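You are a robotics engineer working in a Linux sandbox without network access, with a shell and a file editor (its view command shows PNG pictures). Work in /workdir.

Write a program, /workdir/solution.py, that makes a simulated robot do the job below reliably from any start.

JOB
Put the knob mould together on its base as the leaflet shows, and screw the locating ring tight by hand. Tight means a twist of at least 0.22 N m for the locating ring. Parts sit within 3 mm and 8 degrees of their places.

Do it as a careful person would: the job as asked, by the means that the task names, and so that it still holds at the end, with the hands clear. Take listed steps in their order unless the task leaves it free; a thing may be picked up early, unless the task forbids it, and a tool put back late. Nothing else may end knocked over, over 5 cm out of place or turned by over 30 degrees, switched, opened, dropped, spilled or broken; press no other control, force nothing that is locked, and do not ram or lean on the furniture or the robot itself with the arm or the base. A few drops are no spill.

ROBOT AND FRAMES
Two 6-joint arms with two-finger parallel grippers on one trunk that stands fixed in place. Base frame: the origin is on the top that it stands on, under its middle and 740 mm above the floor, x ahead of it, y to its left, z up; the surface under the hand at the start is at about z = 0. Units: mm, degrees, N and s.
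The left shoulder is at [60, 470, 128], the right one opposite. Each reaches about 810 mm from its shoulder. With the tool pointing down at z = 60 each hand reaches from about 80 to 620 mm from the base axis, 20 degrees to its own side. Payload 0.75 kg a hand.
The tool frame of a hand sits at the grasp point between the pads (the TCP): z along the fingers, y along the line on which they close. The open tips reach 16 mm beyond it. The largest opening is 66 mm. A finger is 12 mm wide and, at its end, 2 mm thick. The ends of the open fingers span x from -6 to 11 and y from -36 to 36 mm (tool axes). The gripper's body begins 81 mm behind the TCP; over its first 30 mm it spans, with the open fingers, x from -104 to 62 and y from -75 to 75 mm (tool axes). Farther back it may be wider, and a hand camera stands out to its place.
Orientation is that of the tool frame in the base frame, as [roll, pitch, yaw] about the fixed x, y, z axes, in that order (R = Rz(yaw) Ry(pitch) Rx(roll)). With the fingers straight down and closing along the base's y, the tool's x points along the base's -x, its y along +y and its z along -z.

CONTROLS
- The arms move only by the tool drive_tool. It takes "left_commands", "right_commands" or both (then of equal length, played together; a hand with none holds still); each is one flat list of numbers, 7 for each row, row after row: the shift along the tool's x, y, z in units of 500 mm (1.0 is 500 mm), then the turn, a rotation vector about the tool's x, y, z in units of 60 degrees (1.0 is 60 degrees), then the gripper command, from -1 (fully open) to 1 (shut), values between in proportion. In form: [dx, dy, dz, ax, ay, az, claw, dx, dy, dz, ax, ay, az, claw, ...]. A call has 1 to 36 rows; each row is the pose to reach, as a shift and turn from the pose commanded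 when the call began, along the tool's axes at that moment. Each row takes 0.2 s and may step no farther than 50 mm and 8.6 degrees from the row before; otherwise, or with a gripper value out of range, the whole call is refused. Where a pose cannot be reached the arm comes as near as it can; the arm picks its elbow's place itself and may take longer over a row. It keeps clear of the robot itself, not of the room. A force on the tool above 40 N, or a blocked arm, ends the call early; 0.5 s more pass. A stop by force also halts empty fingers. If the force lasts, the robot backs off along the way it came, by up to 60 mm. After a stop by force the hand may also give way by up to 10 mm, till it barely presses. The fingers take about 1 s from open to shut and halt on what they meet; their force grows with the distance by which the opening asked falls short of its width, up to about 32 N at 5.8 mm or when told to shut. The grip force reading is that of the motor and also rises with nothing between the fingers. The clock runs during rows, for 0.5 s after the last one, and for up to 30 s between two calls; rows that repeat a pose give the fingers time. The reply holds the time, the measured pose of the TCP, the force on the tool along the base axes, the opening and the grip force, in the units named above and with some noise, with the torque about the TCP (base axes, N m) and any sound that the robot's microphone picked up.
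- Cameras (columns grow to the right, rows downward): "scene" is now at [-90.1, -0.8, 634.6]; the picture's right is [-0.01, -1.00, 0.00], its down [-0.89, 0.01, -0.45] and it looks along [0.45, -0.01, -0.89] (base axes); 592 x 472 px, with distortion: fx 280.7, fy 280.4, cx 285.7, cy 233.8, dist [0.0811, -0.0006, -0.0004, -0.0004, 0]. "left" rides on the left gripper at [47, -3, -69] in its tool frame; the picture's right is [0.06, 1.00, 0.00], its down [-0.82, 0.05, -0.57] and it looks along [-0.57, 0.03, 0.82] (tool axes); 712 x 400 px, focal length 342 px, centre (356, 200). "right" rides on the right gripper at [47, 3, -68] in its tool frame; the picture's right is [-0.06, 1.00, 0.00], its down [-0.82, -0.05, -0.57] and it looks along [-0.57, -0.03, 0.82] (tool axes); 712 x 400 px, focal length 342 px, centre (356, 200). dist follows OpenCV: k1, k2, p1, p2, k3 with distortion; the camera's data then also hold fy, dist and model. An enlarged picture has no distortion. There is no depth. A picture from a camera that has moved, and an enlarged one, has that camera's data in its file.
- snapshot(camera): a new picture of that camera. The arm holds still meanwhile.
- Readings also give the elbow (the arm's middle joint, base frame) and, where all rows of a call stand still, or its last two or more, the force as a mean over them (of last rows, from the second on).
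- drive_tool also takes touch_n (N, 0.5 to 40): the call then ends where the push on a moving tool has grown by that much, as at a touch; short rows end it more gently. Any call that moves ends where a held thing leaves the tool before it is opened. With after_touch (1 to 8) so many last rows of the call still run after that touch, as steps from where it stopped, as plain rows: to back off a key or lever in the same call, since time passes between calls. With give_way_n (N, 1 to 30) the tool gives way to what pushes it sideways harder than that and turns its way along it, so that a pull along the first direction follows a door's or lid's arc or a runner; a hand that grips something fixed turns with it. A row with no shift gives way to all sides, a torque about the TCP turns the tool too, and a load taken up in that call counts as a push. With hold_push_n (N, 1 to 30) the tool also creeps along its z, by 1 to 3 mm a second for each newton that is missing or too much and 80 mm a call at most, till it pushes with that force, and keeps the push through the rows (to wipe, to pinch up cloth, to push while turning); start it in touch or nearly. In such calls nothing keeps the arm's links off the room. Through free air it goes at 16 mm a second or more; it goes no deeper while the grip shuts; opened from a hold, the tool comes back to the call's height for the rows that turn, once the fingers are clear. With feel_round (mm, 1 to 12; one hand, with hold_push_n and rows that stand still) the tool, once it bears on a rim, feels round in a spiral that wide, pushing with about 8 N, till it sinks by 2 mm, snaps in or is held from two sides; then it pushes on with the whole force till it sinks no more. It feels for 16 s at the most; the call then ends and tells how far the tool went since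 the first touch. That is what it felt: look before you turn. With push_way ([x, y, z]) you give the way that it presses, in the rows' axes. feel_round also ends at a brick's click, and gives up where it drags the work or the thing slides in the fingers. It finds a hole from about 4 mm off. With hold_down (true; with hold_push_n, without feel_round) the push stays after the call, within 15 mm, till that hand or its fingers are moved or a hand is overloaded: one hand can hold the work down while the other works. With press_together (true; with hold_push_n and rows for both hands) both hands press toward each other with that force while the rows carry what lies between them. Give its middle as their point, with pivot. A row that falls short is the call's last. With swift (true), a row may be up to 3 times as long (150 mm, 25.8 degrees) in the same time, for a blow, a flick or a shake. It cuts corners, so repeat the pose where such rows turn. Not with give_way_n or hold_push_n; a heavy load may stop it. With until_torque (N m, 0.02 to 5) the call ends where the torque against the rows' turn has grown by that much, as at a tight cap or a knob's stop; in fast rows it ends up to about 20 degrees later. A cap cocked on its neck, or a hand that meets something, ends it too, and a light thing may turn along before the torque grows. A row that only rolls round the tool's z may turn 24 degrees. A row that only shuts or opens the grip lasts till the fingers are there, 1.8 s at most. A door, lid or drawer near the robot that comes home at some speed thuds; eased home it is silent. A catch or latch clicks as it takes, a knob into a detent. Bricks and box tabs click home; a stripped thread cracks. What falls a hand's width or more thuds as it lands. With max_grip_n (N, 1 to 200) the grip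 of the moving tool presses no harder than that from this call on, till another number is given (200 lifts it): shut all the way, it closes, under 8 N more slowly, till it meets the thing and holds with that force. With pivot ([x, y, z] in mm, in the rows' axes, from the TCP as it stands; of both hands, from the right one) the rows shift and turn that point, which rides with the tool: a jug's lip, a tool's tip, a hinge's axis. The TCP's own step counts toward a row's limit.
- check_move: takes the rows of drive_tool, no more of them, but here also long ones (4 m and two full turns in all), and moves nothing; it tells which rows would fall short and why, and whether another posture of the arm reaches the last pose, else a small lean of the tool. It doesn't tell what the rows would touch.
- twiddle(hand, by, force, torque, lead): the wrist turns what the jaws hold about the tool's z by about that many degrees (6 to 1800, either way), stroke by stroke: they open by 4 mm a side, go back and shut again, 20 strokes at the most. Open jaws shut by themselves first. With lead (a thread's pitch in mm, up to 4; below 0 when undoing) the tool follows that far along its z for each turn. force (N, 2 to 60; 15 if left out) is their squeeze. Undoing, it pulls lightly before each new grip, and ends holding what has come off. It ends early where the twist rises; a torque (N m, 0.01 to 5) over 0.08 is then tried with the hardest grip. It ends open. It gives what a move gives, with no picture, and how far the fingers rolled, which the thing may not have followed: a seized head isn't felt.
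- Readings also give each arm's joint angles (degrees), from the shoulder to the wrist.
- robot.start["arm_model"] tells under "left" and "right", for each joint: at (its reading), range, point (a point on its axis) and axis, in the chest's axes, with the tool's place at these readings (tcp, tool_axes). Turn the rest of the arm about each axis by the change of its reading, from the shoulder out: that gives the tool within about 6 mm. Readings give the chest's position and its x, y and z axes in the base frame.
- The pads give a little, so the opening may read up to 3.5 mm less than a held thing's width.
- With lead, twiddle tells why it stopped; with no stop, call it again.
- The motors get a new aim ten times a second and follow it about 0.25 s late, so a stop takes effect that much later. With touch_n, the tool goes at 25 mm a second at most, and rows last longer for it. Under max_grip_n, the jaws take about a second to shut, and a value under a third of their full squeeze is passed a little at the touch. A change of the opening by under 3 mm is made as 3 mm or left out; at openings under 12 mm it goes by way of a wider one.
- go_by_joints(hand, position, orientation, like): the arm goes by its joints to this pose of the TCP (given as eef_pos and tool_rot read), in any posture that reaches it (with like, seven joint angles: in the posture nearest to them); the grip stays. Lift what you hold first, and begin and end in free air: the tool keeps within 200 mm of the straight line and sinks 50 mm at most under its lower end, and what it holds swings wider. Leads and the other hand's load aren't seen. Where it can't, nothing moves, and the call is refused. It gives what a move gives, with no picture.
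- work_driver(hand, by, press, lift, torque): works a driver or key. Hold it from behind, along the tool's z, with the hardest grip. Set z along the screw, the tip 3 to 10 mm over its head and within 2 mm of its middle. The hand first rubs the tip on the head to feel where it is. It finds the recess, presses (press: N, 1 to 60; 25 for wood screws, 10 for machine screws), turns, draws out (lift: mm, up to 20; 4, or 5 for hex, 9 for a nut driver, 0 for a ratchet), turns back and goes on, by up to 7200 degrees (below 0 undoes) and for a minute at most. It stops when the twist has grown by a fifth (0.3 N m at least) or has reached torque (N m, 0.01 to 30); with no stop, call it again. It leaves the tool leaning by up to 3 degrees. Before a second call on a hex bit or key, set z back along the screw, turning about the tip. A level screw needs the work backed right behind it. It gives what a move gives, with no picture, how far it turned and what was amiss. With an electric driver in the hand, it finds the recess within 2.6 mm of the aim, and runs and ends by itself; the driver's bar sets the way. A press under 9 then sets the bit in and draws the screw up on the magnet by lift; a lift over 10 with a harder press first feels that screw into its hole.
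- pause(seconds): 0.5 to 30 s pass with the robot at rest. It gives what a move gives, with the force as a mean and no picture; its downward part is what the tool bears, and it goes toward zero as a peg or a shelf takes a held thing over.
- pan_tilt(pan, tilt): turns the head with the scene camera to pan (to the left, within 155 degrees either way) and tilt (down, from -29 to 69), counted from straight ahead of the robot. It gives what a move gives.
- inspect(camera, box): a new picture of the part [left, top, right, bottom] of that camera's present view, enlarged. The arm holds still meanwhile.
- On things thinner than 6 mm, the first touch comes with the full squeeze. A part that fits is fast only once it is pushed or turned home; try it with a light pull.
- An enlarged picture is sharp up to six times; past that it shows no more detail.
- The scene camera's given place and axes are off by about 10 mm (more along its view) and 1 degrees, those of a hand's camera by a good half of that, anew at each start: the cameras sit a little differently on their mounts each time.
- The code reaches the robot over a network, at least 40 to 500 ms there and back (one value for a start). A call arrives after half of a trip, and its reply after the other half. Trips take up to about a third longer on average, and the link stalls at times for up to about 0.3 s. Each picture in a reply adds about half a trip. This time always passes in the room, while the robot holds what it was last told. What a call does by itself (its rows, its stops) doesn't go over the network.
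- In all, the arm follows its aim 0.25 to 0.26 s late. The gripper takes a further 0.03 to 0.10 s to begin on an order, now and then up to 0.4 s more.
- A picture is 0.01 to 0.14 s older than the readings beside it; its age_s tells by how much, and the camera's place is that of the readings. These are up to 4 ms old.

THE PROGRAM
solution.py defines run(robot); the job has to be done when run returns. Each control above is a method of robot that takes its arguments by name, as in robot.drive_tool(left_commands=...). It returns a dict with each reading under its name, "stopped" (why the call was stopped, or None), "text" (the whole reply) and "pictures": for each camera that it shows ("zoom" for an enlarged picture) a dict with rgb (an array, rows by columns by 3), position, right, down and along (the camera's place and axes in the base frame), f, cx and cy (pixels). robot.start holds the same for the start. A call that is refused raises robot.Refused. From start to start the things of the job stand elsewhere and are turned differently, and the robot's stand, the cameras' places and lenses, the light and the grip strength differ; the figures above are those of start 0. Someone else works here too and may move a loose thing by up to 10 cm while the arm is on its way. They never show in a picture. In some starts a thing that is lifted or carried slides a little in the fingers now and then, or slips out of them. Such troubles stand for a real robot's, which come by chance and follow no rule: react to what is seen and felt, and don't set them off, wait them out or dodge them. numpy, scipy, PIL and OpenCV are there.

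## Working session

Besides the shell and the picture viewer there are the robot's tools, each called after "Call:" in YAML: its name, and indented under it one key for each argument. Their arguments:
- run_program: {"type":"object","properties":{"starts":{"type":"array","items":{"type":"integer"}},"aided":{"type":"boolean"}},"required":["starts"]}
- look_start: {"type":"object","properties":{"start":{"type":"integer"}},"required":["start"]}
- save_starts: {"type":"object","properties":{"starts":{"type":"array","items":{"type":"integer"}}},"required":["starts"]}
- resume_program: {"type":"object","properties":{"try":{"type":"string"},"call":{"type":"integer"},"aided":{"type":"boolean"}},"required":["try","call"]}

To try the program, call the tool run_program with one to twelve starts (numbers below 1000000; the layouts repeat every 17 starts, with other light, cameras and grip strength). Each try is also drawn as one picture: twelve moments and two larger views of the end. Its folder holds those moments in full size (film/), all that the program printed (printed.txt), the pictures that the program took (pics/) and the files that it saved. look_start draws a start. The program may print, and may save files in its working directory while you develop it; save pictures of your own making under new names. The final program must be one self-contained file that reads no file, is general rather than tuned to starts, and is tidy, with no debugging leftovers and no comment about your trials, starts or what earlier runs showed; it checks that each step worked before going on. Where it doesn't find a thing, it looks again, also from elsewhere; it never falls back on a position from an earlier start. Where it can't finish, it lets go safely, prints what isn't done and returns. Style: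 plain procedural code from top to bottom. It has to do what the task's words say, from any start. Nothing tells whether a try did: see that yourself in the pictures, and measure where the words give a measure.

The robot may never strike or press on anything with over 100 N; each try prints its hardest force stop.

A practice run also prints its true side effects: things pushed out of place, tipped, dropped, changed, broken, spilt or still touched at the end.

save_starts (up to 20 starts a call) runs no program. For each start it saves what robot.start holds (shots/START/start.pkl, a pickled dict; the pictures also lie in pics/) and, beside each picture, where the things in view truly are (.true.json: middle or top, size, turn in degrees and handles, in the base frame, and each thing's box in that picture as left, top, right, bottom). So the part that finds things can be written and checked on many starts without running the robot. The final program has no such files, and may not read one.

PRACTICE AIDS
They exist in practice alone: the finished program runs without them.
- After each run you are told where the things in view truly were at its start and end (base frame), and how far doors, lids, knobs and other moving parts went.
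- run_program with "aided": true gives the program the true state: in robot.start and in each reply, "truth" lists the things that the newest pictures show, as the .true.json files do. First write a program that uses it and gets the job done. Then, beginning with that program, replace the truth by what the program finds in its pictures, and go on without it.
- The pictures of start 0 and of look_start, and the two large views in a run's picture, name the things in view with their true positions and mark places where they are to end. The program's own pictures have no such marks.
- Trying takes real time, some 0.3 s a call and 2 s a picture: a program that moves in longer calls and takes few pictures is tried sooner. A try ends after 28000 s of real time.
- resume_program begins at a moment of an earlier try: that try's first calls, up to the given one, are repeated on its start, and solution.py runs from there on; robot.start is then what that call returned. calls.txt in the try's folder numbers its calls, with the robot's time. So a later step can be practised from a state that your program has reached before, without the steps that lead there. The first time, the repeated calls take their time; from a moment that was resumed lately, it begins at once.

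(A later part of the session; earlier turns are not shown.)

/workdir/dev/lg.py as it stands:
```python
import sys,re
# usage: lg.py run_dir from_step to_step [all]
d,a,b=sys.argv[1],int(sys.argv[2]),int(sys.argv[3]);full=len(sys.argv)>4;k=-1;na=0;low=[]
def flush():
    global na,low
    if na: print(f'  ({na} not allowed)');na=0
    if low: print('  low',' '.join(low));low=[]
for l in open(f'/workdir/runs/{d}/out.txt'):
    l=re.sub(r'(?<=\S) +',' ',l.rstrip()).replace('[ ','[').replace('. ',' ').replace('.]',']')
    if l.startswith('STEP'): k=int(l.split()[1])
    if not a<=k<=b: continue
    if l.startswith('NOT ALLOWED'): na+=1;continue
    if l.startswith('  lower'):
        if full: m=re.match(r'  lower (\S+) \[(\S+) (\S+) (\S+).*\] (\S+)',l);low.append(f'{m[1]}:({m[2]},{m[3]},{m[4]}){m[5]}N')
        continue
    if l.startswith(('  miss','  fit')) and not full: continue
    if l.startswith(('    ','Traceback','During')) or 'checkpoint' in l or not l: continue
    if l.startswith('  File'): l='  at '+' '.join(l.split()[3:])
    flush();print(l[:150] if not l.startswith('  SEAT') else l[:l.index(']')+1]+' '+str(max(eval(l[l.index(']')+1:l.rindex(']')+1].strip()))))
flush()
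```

View /tmp/a.jpg

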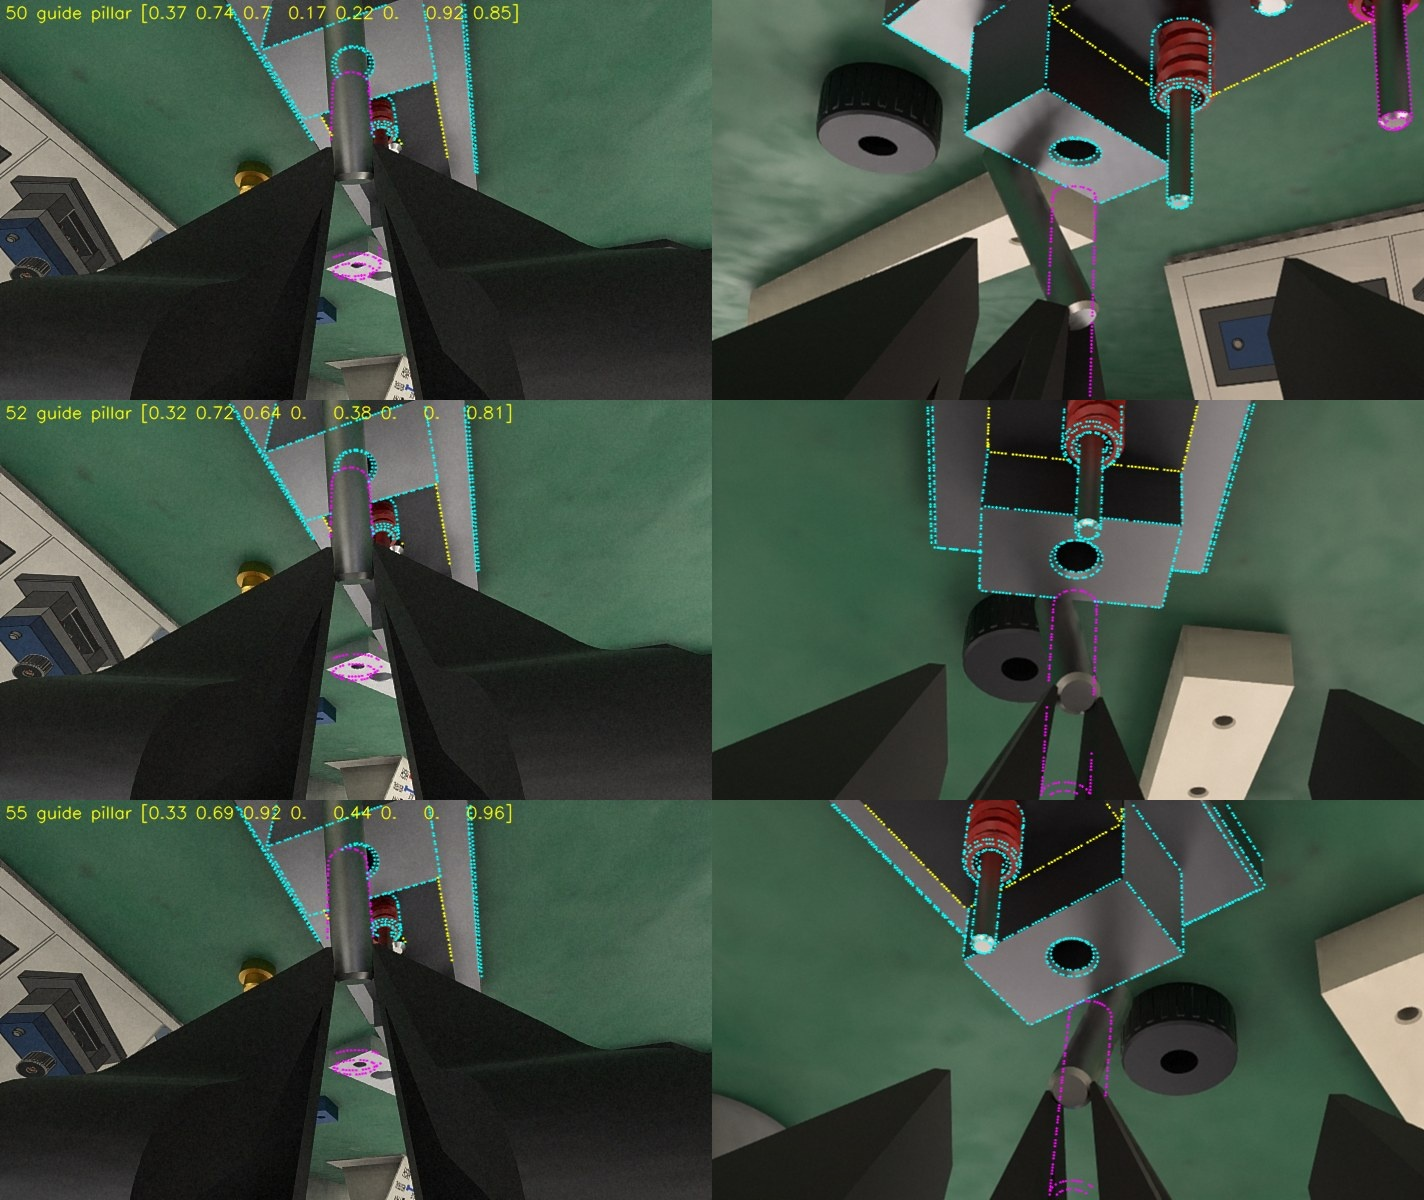

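View /workdir/runs/026_start43/film.png

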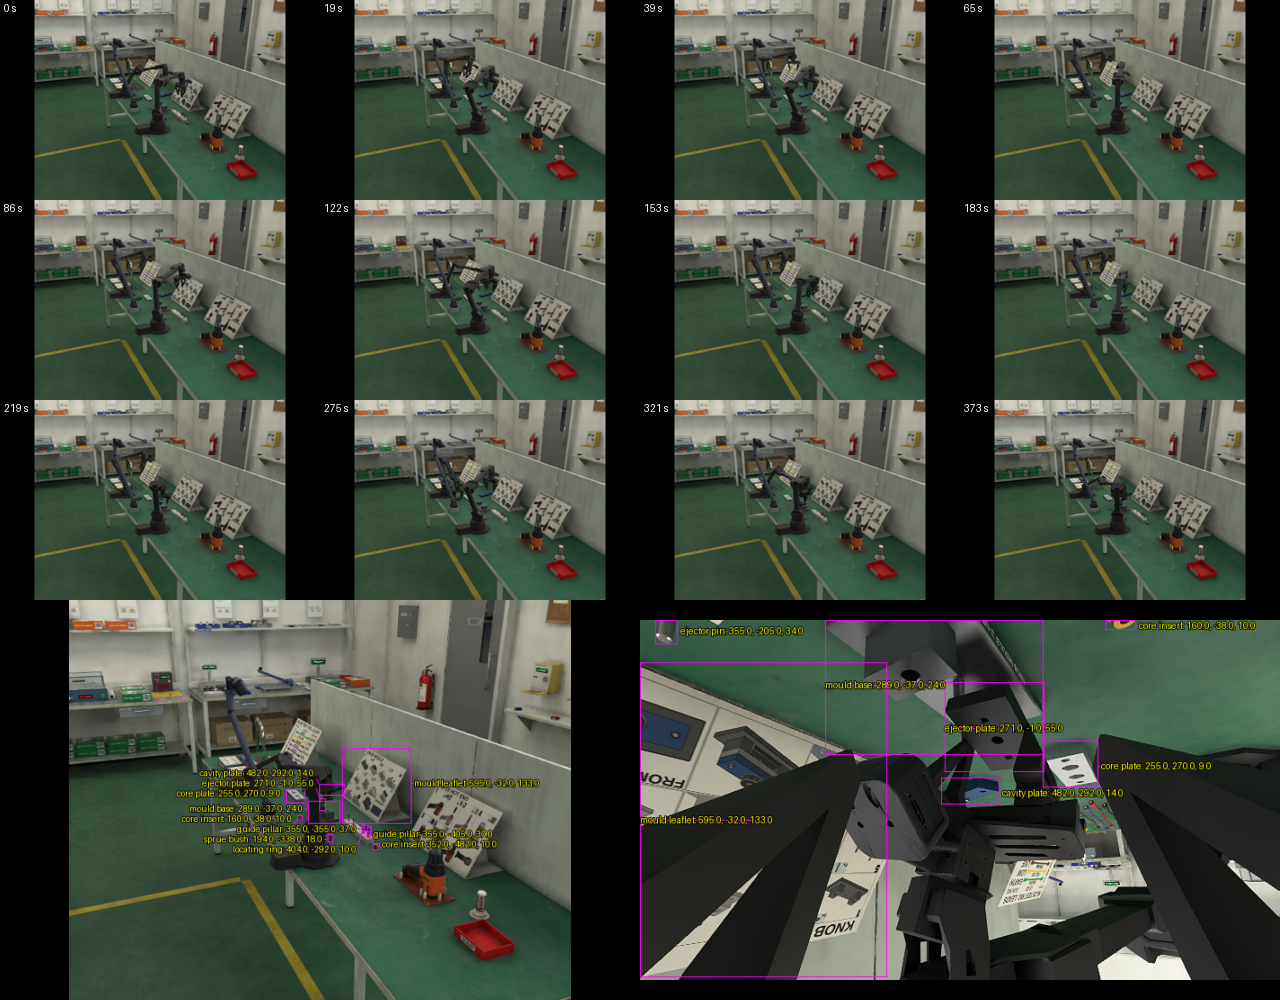

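```bash
cd /workdir; python dev/lg.py 026_start35 0 13 all | grep -B7 -A5 "Trying again: the left" | cut -c1-260; python dev/lg.py 026_start46 0 0 all | cut -c1-220; python dev/lg.py 026_start36 3 4 all | grep -v "mould sup" | cut -c1-220; tail -22 runs/026_start43/calls.txt | tr '\n' ';'
```

```text
  miss [-2.12 -1.65 -2.44 -0.59 0.48 0.04] in hand [8.3 0 28.7] [-28.2 -0.2]
  miss [-0.07 0.57 1.93 -0.09 0.06 -0.02] in hand [8.3 0 28.6] [-28.2 -0.2]
  low 2:(1.1,2.4,8.7)13N 3:(0.6,1.5,8.2)1N 6:(0.8,1.5,8)10N 10:(0.5,0.9,7.6)11N
  SEAT core insert [0.29 0.72 8.12 0.84 -0.27 0 ] 0.96
PRESS left 0.2 [-56 -64 85 0 70 -10]
  low -2:(-0.2,-0.1,4.5)15N 15:(-0.6,0.8,3.7)16N 15:(-0.6,1.1,3.1)16N 22:(-0.4,1.2,2.8)20N 28:(-0.7,1.2,0.9)23N 28:(-0.7,1.1,0.5)23N 32:(-0.6,1,0.4)39N
   >> stopped in row 2 (left hand): the force on the tool passed its limit at 40 N (the readings are from after the stop); the commanded pose is now t
Trying again: the left arm was stopped (stopped in row 2 (left hand): the force on the tool passed its limit at 40 N (the readings are from after the 
  MOULD [1.1 1.5 0.2 -0.1 -0.3 0.3]
  SEAT core insert [0 0.36 0.2 -0.24 -0.31 -0 ] 0.97
PRESS left 0.4 [-56 -64 86 -0 68 5]
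  low -5:(0.3,-0.8,0.3)14N 15:(0.3,-0.8,0.3)14N 22:(0.3,-0.7,0.4)21N 28:(0.3,-0.7,0.4)25N 32:(0.2,-0.7,0.4)28N 35:(0.3,-0.6,0.4)29N 38:(0.3,-0.6,0.4)36N
  SEAT core insert [0.04 0.2 0.04 -0.33 0.07 0 ] 0.98
STEP 0 ejector plate 230 fit 15
  (17 not allowed)
PLAN ejector plate left 4.6 [194 345 0] [288 158 14] [-20 -78 130 -22 63 -27] [-62 -46 74 14 89 25]
Trying again: the ejector plate does not go in.
  low -7:(-0.7,-1,0.5)28N
  fit017 mould sup [0.64] n [312] x [0 -0 -0 -0 -0 -0]
  MOULD [0.2 1.5 0.6 -0.2 -0.2 -0 ]
PLAN ejector plate left 0.9 [149 259 0] [288 158 14] [-63 -92 138 -8 35 33] [-51 -67 104 -9 46 45]
  miss [-0.23 0.35 7.58 0.31 -0.15 -0.44] in hand [3.9 -0 19.5] [-9.9 0.1]
  miss [-0.53 1.11 0.11 0.21 0.58 0.39] in hand [3.9 -0 19.5] [-9.9 -0 ]
  miss [-0.02 -0.75 0.95 -0.41 0.29 -0.05] in hand [4 -0 19.5] [-10 0.4]
  miss [-0.08 -0.41 1.28 -0.28 0.33 0.06] in hand [4 -0.1 19.5] [-10 0.5]
  low 11:(0.2,-2.2,19.8)20N 3:(0.2,-2.1,19.9)1N 6:(-0.3,-2.1,19.8)1N 10:(-0.3,-2.1,19.7)8N
  fit024 ejector plate sup [0.24 0.87] n [64 80] x [0.5 0.4 0.2 -0.8 0.6 0.3]
  miss [0.3 3.73 6.23 16.1 -0.11 0.47] in hand [5.9 0 19.2] [-25 -0.2]
  miss [-0.18 0.44 0.66 -0.19 0.07 0.02] in hand [6 -0 19.2] [-25 -0.1]
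  low -5:(0.7,-0.2,-0.3)17N
  SEAT ejector plate [0.37 0.09 -0.04 0.25 -0.01 0.48] 0.93
STEP 3 spring 506 fit 34
PLAN spring right 0.6 [126 -83 -1] [184 88 28] [82 -70 114 -5 26 11] [78 -44 64 -1 50 3]
  fit036 spring sup [0.66 0.67 0.64 0.79 0.7 ] n [69 77] x [0.1 -0.2 -0.8 -0.2 0.1 0.1]
  miss [0.79 -0.85 10.07 -0.4 0.1 -0.84] in hand [6.6 -0.1 21.2] [-20 -0.1]
  fit037 spring sup [0.68 0.62 0.69 0.66 0.89] n [72 80] x [-0.1 -0.1 0.1 0.2 -0 -0.1]
  miss [-0.26 0.35 -1.32 -0.3 -0.22 0.13] in hand [6.5 -0.2 21.4] [-19.9 0.2]
  low -5:(1,1.8,0.1)10N
  SEAT spring [0.03 0.4 0.76 -0.29 -0.03 0 ] 0.74
STEP 4 spring 587 fit 39
PLAN spring left 3.5 [74 55 -1] [185 34 28] [-82 -69 116 -38 19 56] [-78 -67 106 22 25 -37]
  fit040 spring sup [0.6] n [152] x [-0.2 -0.3 0.4 -0.2 -0.1 0 ]
Trying again: the spring is not where it was.
  MOULD [0.9 -1.6 -3 -0.3 -0.1 0 ]
   dumped 1 [73.7 54.84 -0.51]
PLAN spring left 3.5 [74 56 -1] [185 34 28] [-82 -69 116 -38 19 56] [-78 -67 106 22 25 -37]
  fit052 spring sup [0.64] n [162] x [-0.3 -0.7 0.1 -0.3 -0 0 ]
  fit053 spring sup [0.56 0.66 0.84 0.67 0.93 0.88] n [44 80] x [1.4 0.5 -1.2 -0.3 2.3 0.2]
  fit054 spring sup [0.6 0.64 0.83 0.67 0.93 0.89] n [45 89] x [0.4 0.7 -0.3 -0.5 0.5 0.3]
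  miss [0.96 4.38 9.72 4.97 -2.2 -0.03] in hand [11.3 0.5 20.4] [-33.1 -0.6]
  fit055 spring sup [0.53 0.66 0.81 0.61 0.97 0.92] n [49 68] x [-0 0.1 0.1 0.5 0.6 -0.3]
  fit056 spring sup [0.58 0.66 0.82 0.63 0.96 0.95] n [41 85] x [-0 -0.4 -0 0.3 -0.5 -0.2]
  fit057 spring sup [0.57 0.65 0.84 0.68 0.96 0.91] n [51 55] x [0.1 -1.5 -0.1 0.8 0.3 -0.7]
  fit058 spring sup [0.57 0.65 0.83 0.68 0.96 0.92] n [53 54] x [0 -1.3 -0.1 1 0.1 -0.8]
  fit059 spring sup [0.58 0.8 0.71 0.73 0.71 0.92] n [51 71] x [-0 -1.1 -0.3 1.1 -0.2 -0.9]
  fit060 spring sup [0.57 0.85 0.71 0.8 0.33 0.91] n [55 64] x [-0 -1.2 -0 0.8 -0 -0.7]
  fit061 spring sup [0.59 0.7 0.71 0.67 0.89 0.94] n [56 67] x [0.1 0.1 -0 -0.6 0.5 0.5]
  fit062 spring sup [0.54 0.73 0.73 0.68 0.92 0.95] n [43 67] x [0 0.2 -0.2 -0.7 -0.2 0.5]
Trying again: the spring does not go in.
  low -7:(1.4,-0.1,-0.6)12N
  MOULD [1.4 0.1 -1.1 0.5 -0 -0.2]
PLAN spring right 0.6 [291 59 0] [185 34 28] [63 -40 61 11 51 -33] [74 -53 80 8 45 -21]
  fit070 spring sup [0.65 0.57 0.8 0.5 0.81 0.83] n [73 75] x [0.6 0.3 -0.5 -0.5 0.2 0.2]
  miss [0.65 -0.76 9.58 -0.86 0.03 0.46] in hand [7.8 0.3 21.9] [-20 -0.6]
  fit071 spring sup [0.66 0.56 0.75 0 0.88 0.86] n [74 76] x [0.1 -0.3 -0.1 0.2 -0.1 -0.1]
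  miss [-0.23 0.01 -0.81 0.12 -0.01 0.06] in hand [7.8 0.1 21.8] [-19.8 -0.4]
  low -5:(-0.2,1.5,0.2)13N
  SEAT spring [0.83 0.28 -0.09 -0.69 -0.24 0 ] 0.78
243 341.9 s check_move;244 343.4 s drive_tool;245 344.8 s drive_tool;246 346.3 s drive_tool;247 347.8 s drive_tool;248 349.2 s drive_tool;249 350.9 s drive_tool;250 352.0 s drive_tool;251 352.2 s check_move;252 356.2 s drive_tool;253 356.7 s check_move;254 358.6 s drive_tool;255 359.6 s drive_tool;256 359.8 s check_move;257 363.9 s drive_tool;258 364.1 s check_move;259 365.4 s drive_tool;260 366.5 s drive_tool;261 366.7 s check_move;262 370.7 s drive_tool;263 371.1 s check_move;264 372.7 s drive_tool;
```

```bash
cd /workdir; wc -l src/*.py dev/*.py; cat src/c_arm.py
```

```text
   117 src/a_geom.py
   181 src/b_fit.py
    97 src/c_arm.py
    94 src/d_models.py
   182 src/e_move.py
   233 src/f_see.py
   116 src/g_plan.py
   277 src/h_find.py
   150 src/i_grip.py
   446 src/j_work.py
    31 dev/base.py
    17 dev/build.py
    39 dev/dimfit.py
    69 dev/exp.py
     9 dev/exp_main.py
     9 dev/find_main.py
    22 dev/foot_main.py
    31 dev/hooks.py
    19 dev/job_main.py
    27 dev/kin0.py
    20 dev/layouts.py
    20 dev/lg.py
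    15 dev/lib.py
    24 dev/load_main.py
    11 dev/mont.py
    36 dev/scan_main.py
    33 dev/survey_main.py
    18 dev/t1.py
    12 dev/t10.py
    17 dev/t11.py
    15 dev/t12.py
    27 dev/t13.py
    27 dev/t14.py
    37 dev/t15.py
    19 dev/t16.py
    19 dev/t17.py
    12 dev/t18.py
    19 dev/t19.py
    12 dev/t2.py
    19 dev/t20.py
    24 dev/t21.py
    34 dev/t22.py
    13 dev/t23.py
     9 dev/t24.py
    24 dev/t3.py
    19 dev/t4.py
    25 dev/t5.py
    48 dev/t6.py
    25 dev/t7.py
    18 dev/t8.py
    19 dev/t9.py
   122 dev/vis0.py
  2958 total

# ---------------------------------------------------------------- arm kinematics
# Joints: waist, shoulder, elbow, forearm roll, wrist pitch, wrist roll.

JOINT_LOW = np.array([-150, -165, 16, -110, 14, -165]) * DEG
JOINT_HIGH = np.array([150, -12, 150, 110, 121, 165]) * DEG


def frames(arm, q):
    """The frames at the elbow, the wrist and the tool."""
    elbow = shift(*arm['shoulder']) @ turn(2, q[0]) @ turn(1, q[1]) @ shift(arm['upper']) @ turn(1, q[2])
    wrist = elbow @ turn(0, q[3]) @ shift(arm['fore']) @ turn(1, q[4])
    return elbow, wrist, wrist @ turn(0, q[5]) @ shift(arm['hand']) @ turn(1, math.pi / 2)


def forward(arm, q):
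    return frames(arm, q)[2]


def inverse(arm, tool):
    """Joints for a tool pose; out of reach, the arm comes out stretched toward it."""
    wrist = tool[:3, 3] - arm['hand'] * tool[:3, 2] - arm['shoulder']
    upper, fore = arm['upper'], arm['fore']
    elbow = math.acos(min(1.0, max(-1.0, (wrist @ wrist - upper ** 2 - fore ** 2) / (2 * upper * fore))))
    shoulder = -math.atan2(wrist[2], math.hypot(wrist[0], wrist[1])) \
        - math.atan2(fore * math.sin(elbow), upper + fore * math.cos(elbow))
    rest = (turn(2, heading(wrist)) @ turn(1, shoulder + elbow)).T @ tool @ turn(1, -math.pi / 2)
    return np.array([heading(wrist), shoulder, elbow, math.atan2(rest[1, 0], -rest[2, 0]),
                     math.acos(min(1.0, max(-1.0, rest[0, 0]))), math.atan2(rest[0, 1], rest[0, 2])])


def joint_room(q):
    """How far the joints are from their limits; below zero they are beyond."""
    return float(min((q - JOINT_LOW).min(), (JOINT_HIGH - q).min()))


def weight_load(arm, q):
    """The share of the arm's own weight that bends each joint, about 1 on a level shoulder."""
    elbow, wrist, tool = frames(arm, q)
    out = np.array([math.cos(q[0]), math.sin(q[0]), 0.0])
    hand = 0.8 * (carry(tool, (-10, 0, -100)) - wrist[:3, 3])
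    fore = hand + 1.3 * (wrist[:3, 3] - elbow[:3, 3])
    upper = fore + 2.2 * (elbow[:3, 3] - arm['shoulder'])
    moment = np.cross(UP, hand)
    return np.array([0, upper @ out, fore @ out, moment @ elbow[:3, 0], moment @ wrist[:3, 1], 0]) / 1000


def joint_error(arm, q):
    """True joints minus read joints."""
    return arm['offset'] + arm['give'] * weight_load(arm, q)


def true_tool(arm):
    return forward(arm, arm['q'])


def held_pose(arm):
    return arm['sway'] @ true_tool(arm) @ arm['grip']


def other_arm(world, arm):
    return world['arms']['right' if arm['side'] > 0 else 'left']


def reported_camera(picture):
    left, _, right = np.linalg.svd(np.c_[picture['right'], picture['down'], picture['along']])
    return pose(left @ right, picture['position'])


def reported_tool(reply, name):
    return pose(Rotation.from_euler('xyz', reply[name + '_tool_rot'], degrees=True).as_matrix(),
                reply[name + '_eef_pos'])


def take_readings(world, reply):
    for name, arm in world['arms'].items():
        arm['read'] = inverse(arm, reported_tool(reply, name))
        arm['q'] = arm['read'] + joint_error(arm, arm['read'])
        arm['width'] = reply[name + '_width']
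        arm['force'], arm['twist'] = reply[name + '_ft_force'][2], reply[name + '_ft_torque'][2]
    world['clock'] = reply['clock']  #dev


def new_arm(start, name):
    model = start['arm_model'][name]
    points = np.array(model['point'])
    picture = start['pictures'][name]
    mount = invert(reported_tool(start, name)) @ reported_camera(picture)
    return {'name': name, 'side': 1 if name == 'left' else -1,
            'shoulder': points[1] + start['chest position'],
            'upper': norm(points[3] - points[1]), 'fore': norm(points[5] - points[3]),
            'hand': norm(np.array(model['tcp']) - points[5]),
            'lens': {'f': picture['f'], 'centre': np.array([picture['cx'], picture['cy']]),
                     'size': np.array(picture['rgb'].shape[1::-1])},
            'offset': np.zeros(6), 'give': np.zeros(6), 'mount': mount,
            'lead': np.zeros((2, 6)), 'aim': None, 'claw': -1.0, 'held': None, 'sway': np.eye(4)}
```

```bash
cd /workdir; cat src/e_move.py
```

```text
# ---------------------------------------------------------------- moving the arms
# A joint stops short of its aim by a lag that depends on the way it last went. The aims lead by that lag.

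def lags(arm, q):
    """Aim minus reading, for joints that go down (row 0) and up (row 1)."""
    _, shoulder, elbow, roll, _, _ = weight_load(arm, q)
    plate = arm['held'] is not None and arm['held']['kind'] not in ROUND
    return arm['lead'] + DEG * np.array(
        [[-0.15, -0.6 - 2.3 * shoulder - 0.5 * plate, -2.3 * elbow - 0.2 * plate, -0.15 - 8 * roll, -0.2, -0.2],
         [0.15, 0.3 - 0.7 * shoulder - 0.25 * plate, -0.2 * plate, 0.15 - 8 * roll, 0.2, 0.2]])


def as_rows(arm, aims):
    """The argument that drives the tool through these joint aims; a turn may grow past half a circle."""
    back, rows, last = invert(forward(arm, arm['aim'])), [], np.zeros(3)
    for q in aims:
        step = to_vector(back @ forward(arm, q))
        last = min(step[3:], step[3:] * (1 - 2 * math.pi / max(norm(step[3:]), 1e-6)), key=lambda twist: norm(twist - last))
        rows += [float(value) for value in (*step[:3] / 500, *last / (60 * DEG), arm['claw'])]
    return {arm['name'] + '_commands': rows}


def in_steps(arm, start, end, stride=45.0):
    """Joint values from start to end, so near each other that each can be a row."""
    tools = [forward(arm, start + (end - start) * t) for t in np.linspace(0, 1, 9)]
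    steps = np.array([to_vector(invert(a) @ b) for a, b in zip(tools, tools[1:])])
    size = max(np.linalg.norm(steps[:, :3], axis=1).max() / stride, np.linalg.norm(steps[:, 3:], axis=1).max() / (7.5 * DEG))
    count = int(8 * size) + 1
    return [start + (end - start) * (k + 1) / count for k in range(count)]


def allowed(world, arm, waypoints):
    """Whether the robot would follow this way of true joint values."""
    aims = [arm['aim']] + [q - joint_error(arm, q) for q in waypoints]
    path = [a + (b - a) * t for a, b in zip(aims, aims[1:]) for t in np.linspace(0, 1, 36 // len(waypoints) + 1)[1:]]
    try:
        text = world['robot'].check_move(**as_rows(arm, path))['text']
    except world['robot'].Refused as refusal:
        text = str(refusal)
    if 'every row' not in text: print('NOT ALLOWED', (waypoints[-1] / DEG).round(), text)  #dev
    return 'every row' in text


def release(arm, state):
    arm['held'].update(pose=held_pose(arm), state=state)
    arm['held'], arm['lead'] = None, arm['own lead']


def check_grip(arm):
    thing = arm['held']
    if thing and not -4.5 < arm['width'] - PARTS[thing['kind']]['hold'][0] < 1.5:
        release(arm, 'lost')
        thing['pose'][2, 3] = 0
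        raise Trouble(f"the {thing['kind']} is not between the fingers")


def send(world, arm, aims, **options):
    """Drive through these joint aims."""
    aims = [q for start, end in zip([arm['aim']] + aims, aims) for q in in_steps(arm, start, end, 48.0)]
    for first in range(0, len(aims), 36):
        some = aims[first:first + 36]
        rows = as_rows(arm, some)
        if abs(some[-1] - arm['aim']).max() > 2 * DEG and 'every row' not in world['robot'].check_move(**rows)['text']:
            print(world['robot'].check_move(**rows)['text'][:200])  #dev
            raise Trouble(f"the {arm['name']} arm cannot go that way")
        reply = world['robot'].drive_tool(**rows, **options)
        before = arm['read']  #dev
        take_readings(world, reply)
        LOG.append((arm['name'], arm['held'] and arm['held']['kind'], arm['aim'], np.array(some), before, arm['read'], reply[arm['name'] + '_ft_force'], reply[arm['name'] + '_ft_torque']))  #dev
        arm['aim'] = arm['read'] + lags(arm, arm['read']).mean(0) if reply['stopped'] else some[-1]
        odd(reply)  #dev
        check_grip(arm)
        if reply['stopped']:
            raise Trouble(f"the {arm['name']} arm was stopped ({reply['stopped']})")


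def steer(world, arm, path, nudge=False, learn=True):
    """Follow a path of true joint values. A nudge of the wrist makes the robot take up even a tiny change."""
    aims, last, began = [], arm['read'], arm['read']
    way, aim = np.zeros(6, int), arm['aim']
    for q in path:
        read = q - joint_error(arm, q)
        moves = abs(read - last) > 0.02 * DEG
        turned = moves & (way != np.sign(read - last))
        way = np.where(moves, np.sign(read - last), way).astype(int)
        if turned.any() and len(path) > 1:
            aims.append(np.where(turned, last + lags(arm, last)[(way > 0) * 1, range(6)], aim))
        aim = np.where(moves, read + lags(arm, read)[(way > 0) * 1, range(6)], aim)
        aims.append(aim)
        last = np.where(moves, read, last)
    if nudge:
        aim = np.where(way == 0, last + lags(arm, last).mean(0), aim)
        aims[-1], way[5] = aim, way[5] or 1
        aim[5] = last[5] + lags(arm, last)[int(way[5] > 0), 5]
        aims.insert(-1, aim - (0, 0, 0, 0, 0, way[5] * 2 * DEG))
    send(world, arm, aims + [aim] * 2)
    if learn:
        moved = way * (arm['read'] - began) > 0.1 * DEG
        miss = aim - arm['read'] - lags(arm, arm['read'])[(way > 0) * 1, range(6)]
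        for joint in np.flatnonzero(way):
            if moved[joint] or nudge:
                arm['lead'][int(way[joint] > 0), joint] += np.clip(miss[joint], -DEG, DEG) * (0.7 if nudge else 0.4)


def go_home(world, arm):
    """The robot's own move to the home pose, which also makes its commanded pose known again."""
    arm['aim'] = arm['home'] - joint_error(arm, arm['home'])
    tool = forward(arm, arm['aim'])
    angles = Rotation.from_matrix(tool[:3, :3]).as_euler('xyz', degrees=True)
    take_readings(world, world['robot'].go_by_joints(hand=arm['name'], position=tool[:3, 3].tolist(),
                                                     orientation=angles.tolist()))


def glide(world, arm, waypoints):
    """Go by the joints through free air."""
    aims, last = [arm['aim']], arm['read']
    for q in waypoints:
        read = q - joint_error(arm, q)
        start, end = aims[-1], read + lags(arm, read)[(read > last) * 1, range(6)]
        count = int(1.6 * len(in_steps(arm, start, end, 25.0 if arm['held'] else 42.0))) + 2
        aims += [start + (end - start) * (1 - math.cos(angle)) / 2 for angle in np.linspace(0, math.pi, count + 1)[1:]]
        last = read
    arm['sway'] = np.eye(4)
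    send(world, arm, aims[1:] + aims[-1:] * 2)


def straight(arm, tool, stride):
    """Joint values along the straight line to a tool pose."""
    start = true_tool(arm)
    step = to_vector(invert(start) @ tool)
    count = int(max(norm(step[:3]) / stride, norm(step[3:]) / (4 * DEG))) + 1
    return [inverse(arm, start @ from_vector(step * (k + 1) / count)) for k in range(count)]


def slide(world, arm, tool, stride=12.0, learn=True):
    steer(world, arm, straight(arm, tool, stride), learn=learn)


def settle(world, arm, tool, tip=np.zeros(3), tolerance=0.4, rounds=7):
    """Bring a point of the tool to its place. What is left of a miss to the side is made up by the wrist,
    whose joints give the finest steps. Returns that miss."""
    goal = carry(tool, tip)
    for attempt in range(rounds + 1):
        now = true_tool(arm)
        miss, twist = goal - carry(now, tip), to_vector(tool @ invert(now))[3:]
        rough = abs(miss[2]) > 1.2 or norm(miss[:2]) > 2.5 or norm(twist[:2]) > 1.2 * DEG
        if VERBOSE: print('   settle', miss.round(2), (twist / DEG).round(2))  #dev
        if attempt == rounds or not rough and norm(miss[:2]) < tolerance and abs(twist[2]) < tolerance * 0.8 * DEG:
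            return norm(miss[:2])
        q = inverse(arm, tool)
        if not rough:
            nudged = [forward(arm, arm['q'] + 1e-4 * unit) for unit in np.eye(6)[3:]]
            slopes = [np.r_[(carry(t, tip) - carry(now, tip))[:2], to_vector(t @ invert(now))[5]] for t in nudged]
            q = arm['q'] + np.r_[0, 0, 0, np.linalg.solve(np.transpose(slopes), np.r_[miss[:2], twist[2]]) * 1e-4]
        steer(world, arm, [q], nudge=True)


def set_jaws(world, arm, width):
    arm['claw'] = float(np.clip(1 - width / 33.5, -1, 1))
    send(world, arm, [arm['aim']] * 3)


def roll_wrist(world, arm, angle, **options):
    send(world, arm, [arm['aim'] + (0, 0, 0, 0, 0, angle)] * 2, **options)


def relax(world, arm):
    """Stop pushing, and stay."""
    send(world, arm, [arm['read'] + lags(arm, arm['read']).mean(0)] * 2)


# How far the aim of each joint must lead for each N mm that it is to exert.
SOFTNESS = np.array([0.3, 0.22, 0.16, 0.8, 0.25, 3.0]) * DEG / 1000


def pressing(arm, q, point, force):
    """The joints to steer to, so that a point of the tool that rests at q pushes with this force."""
    here = carry(forward(arm, q), point)
    levers = np.array([carry(forward(arm, q + 1e-4 * unit), point) - here for unit in np.eye(6)]) / 1e-4
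    return q + SOFTNESS * (levers @ force)
```

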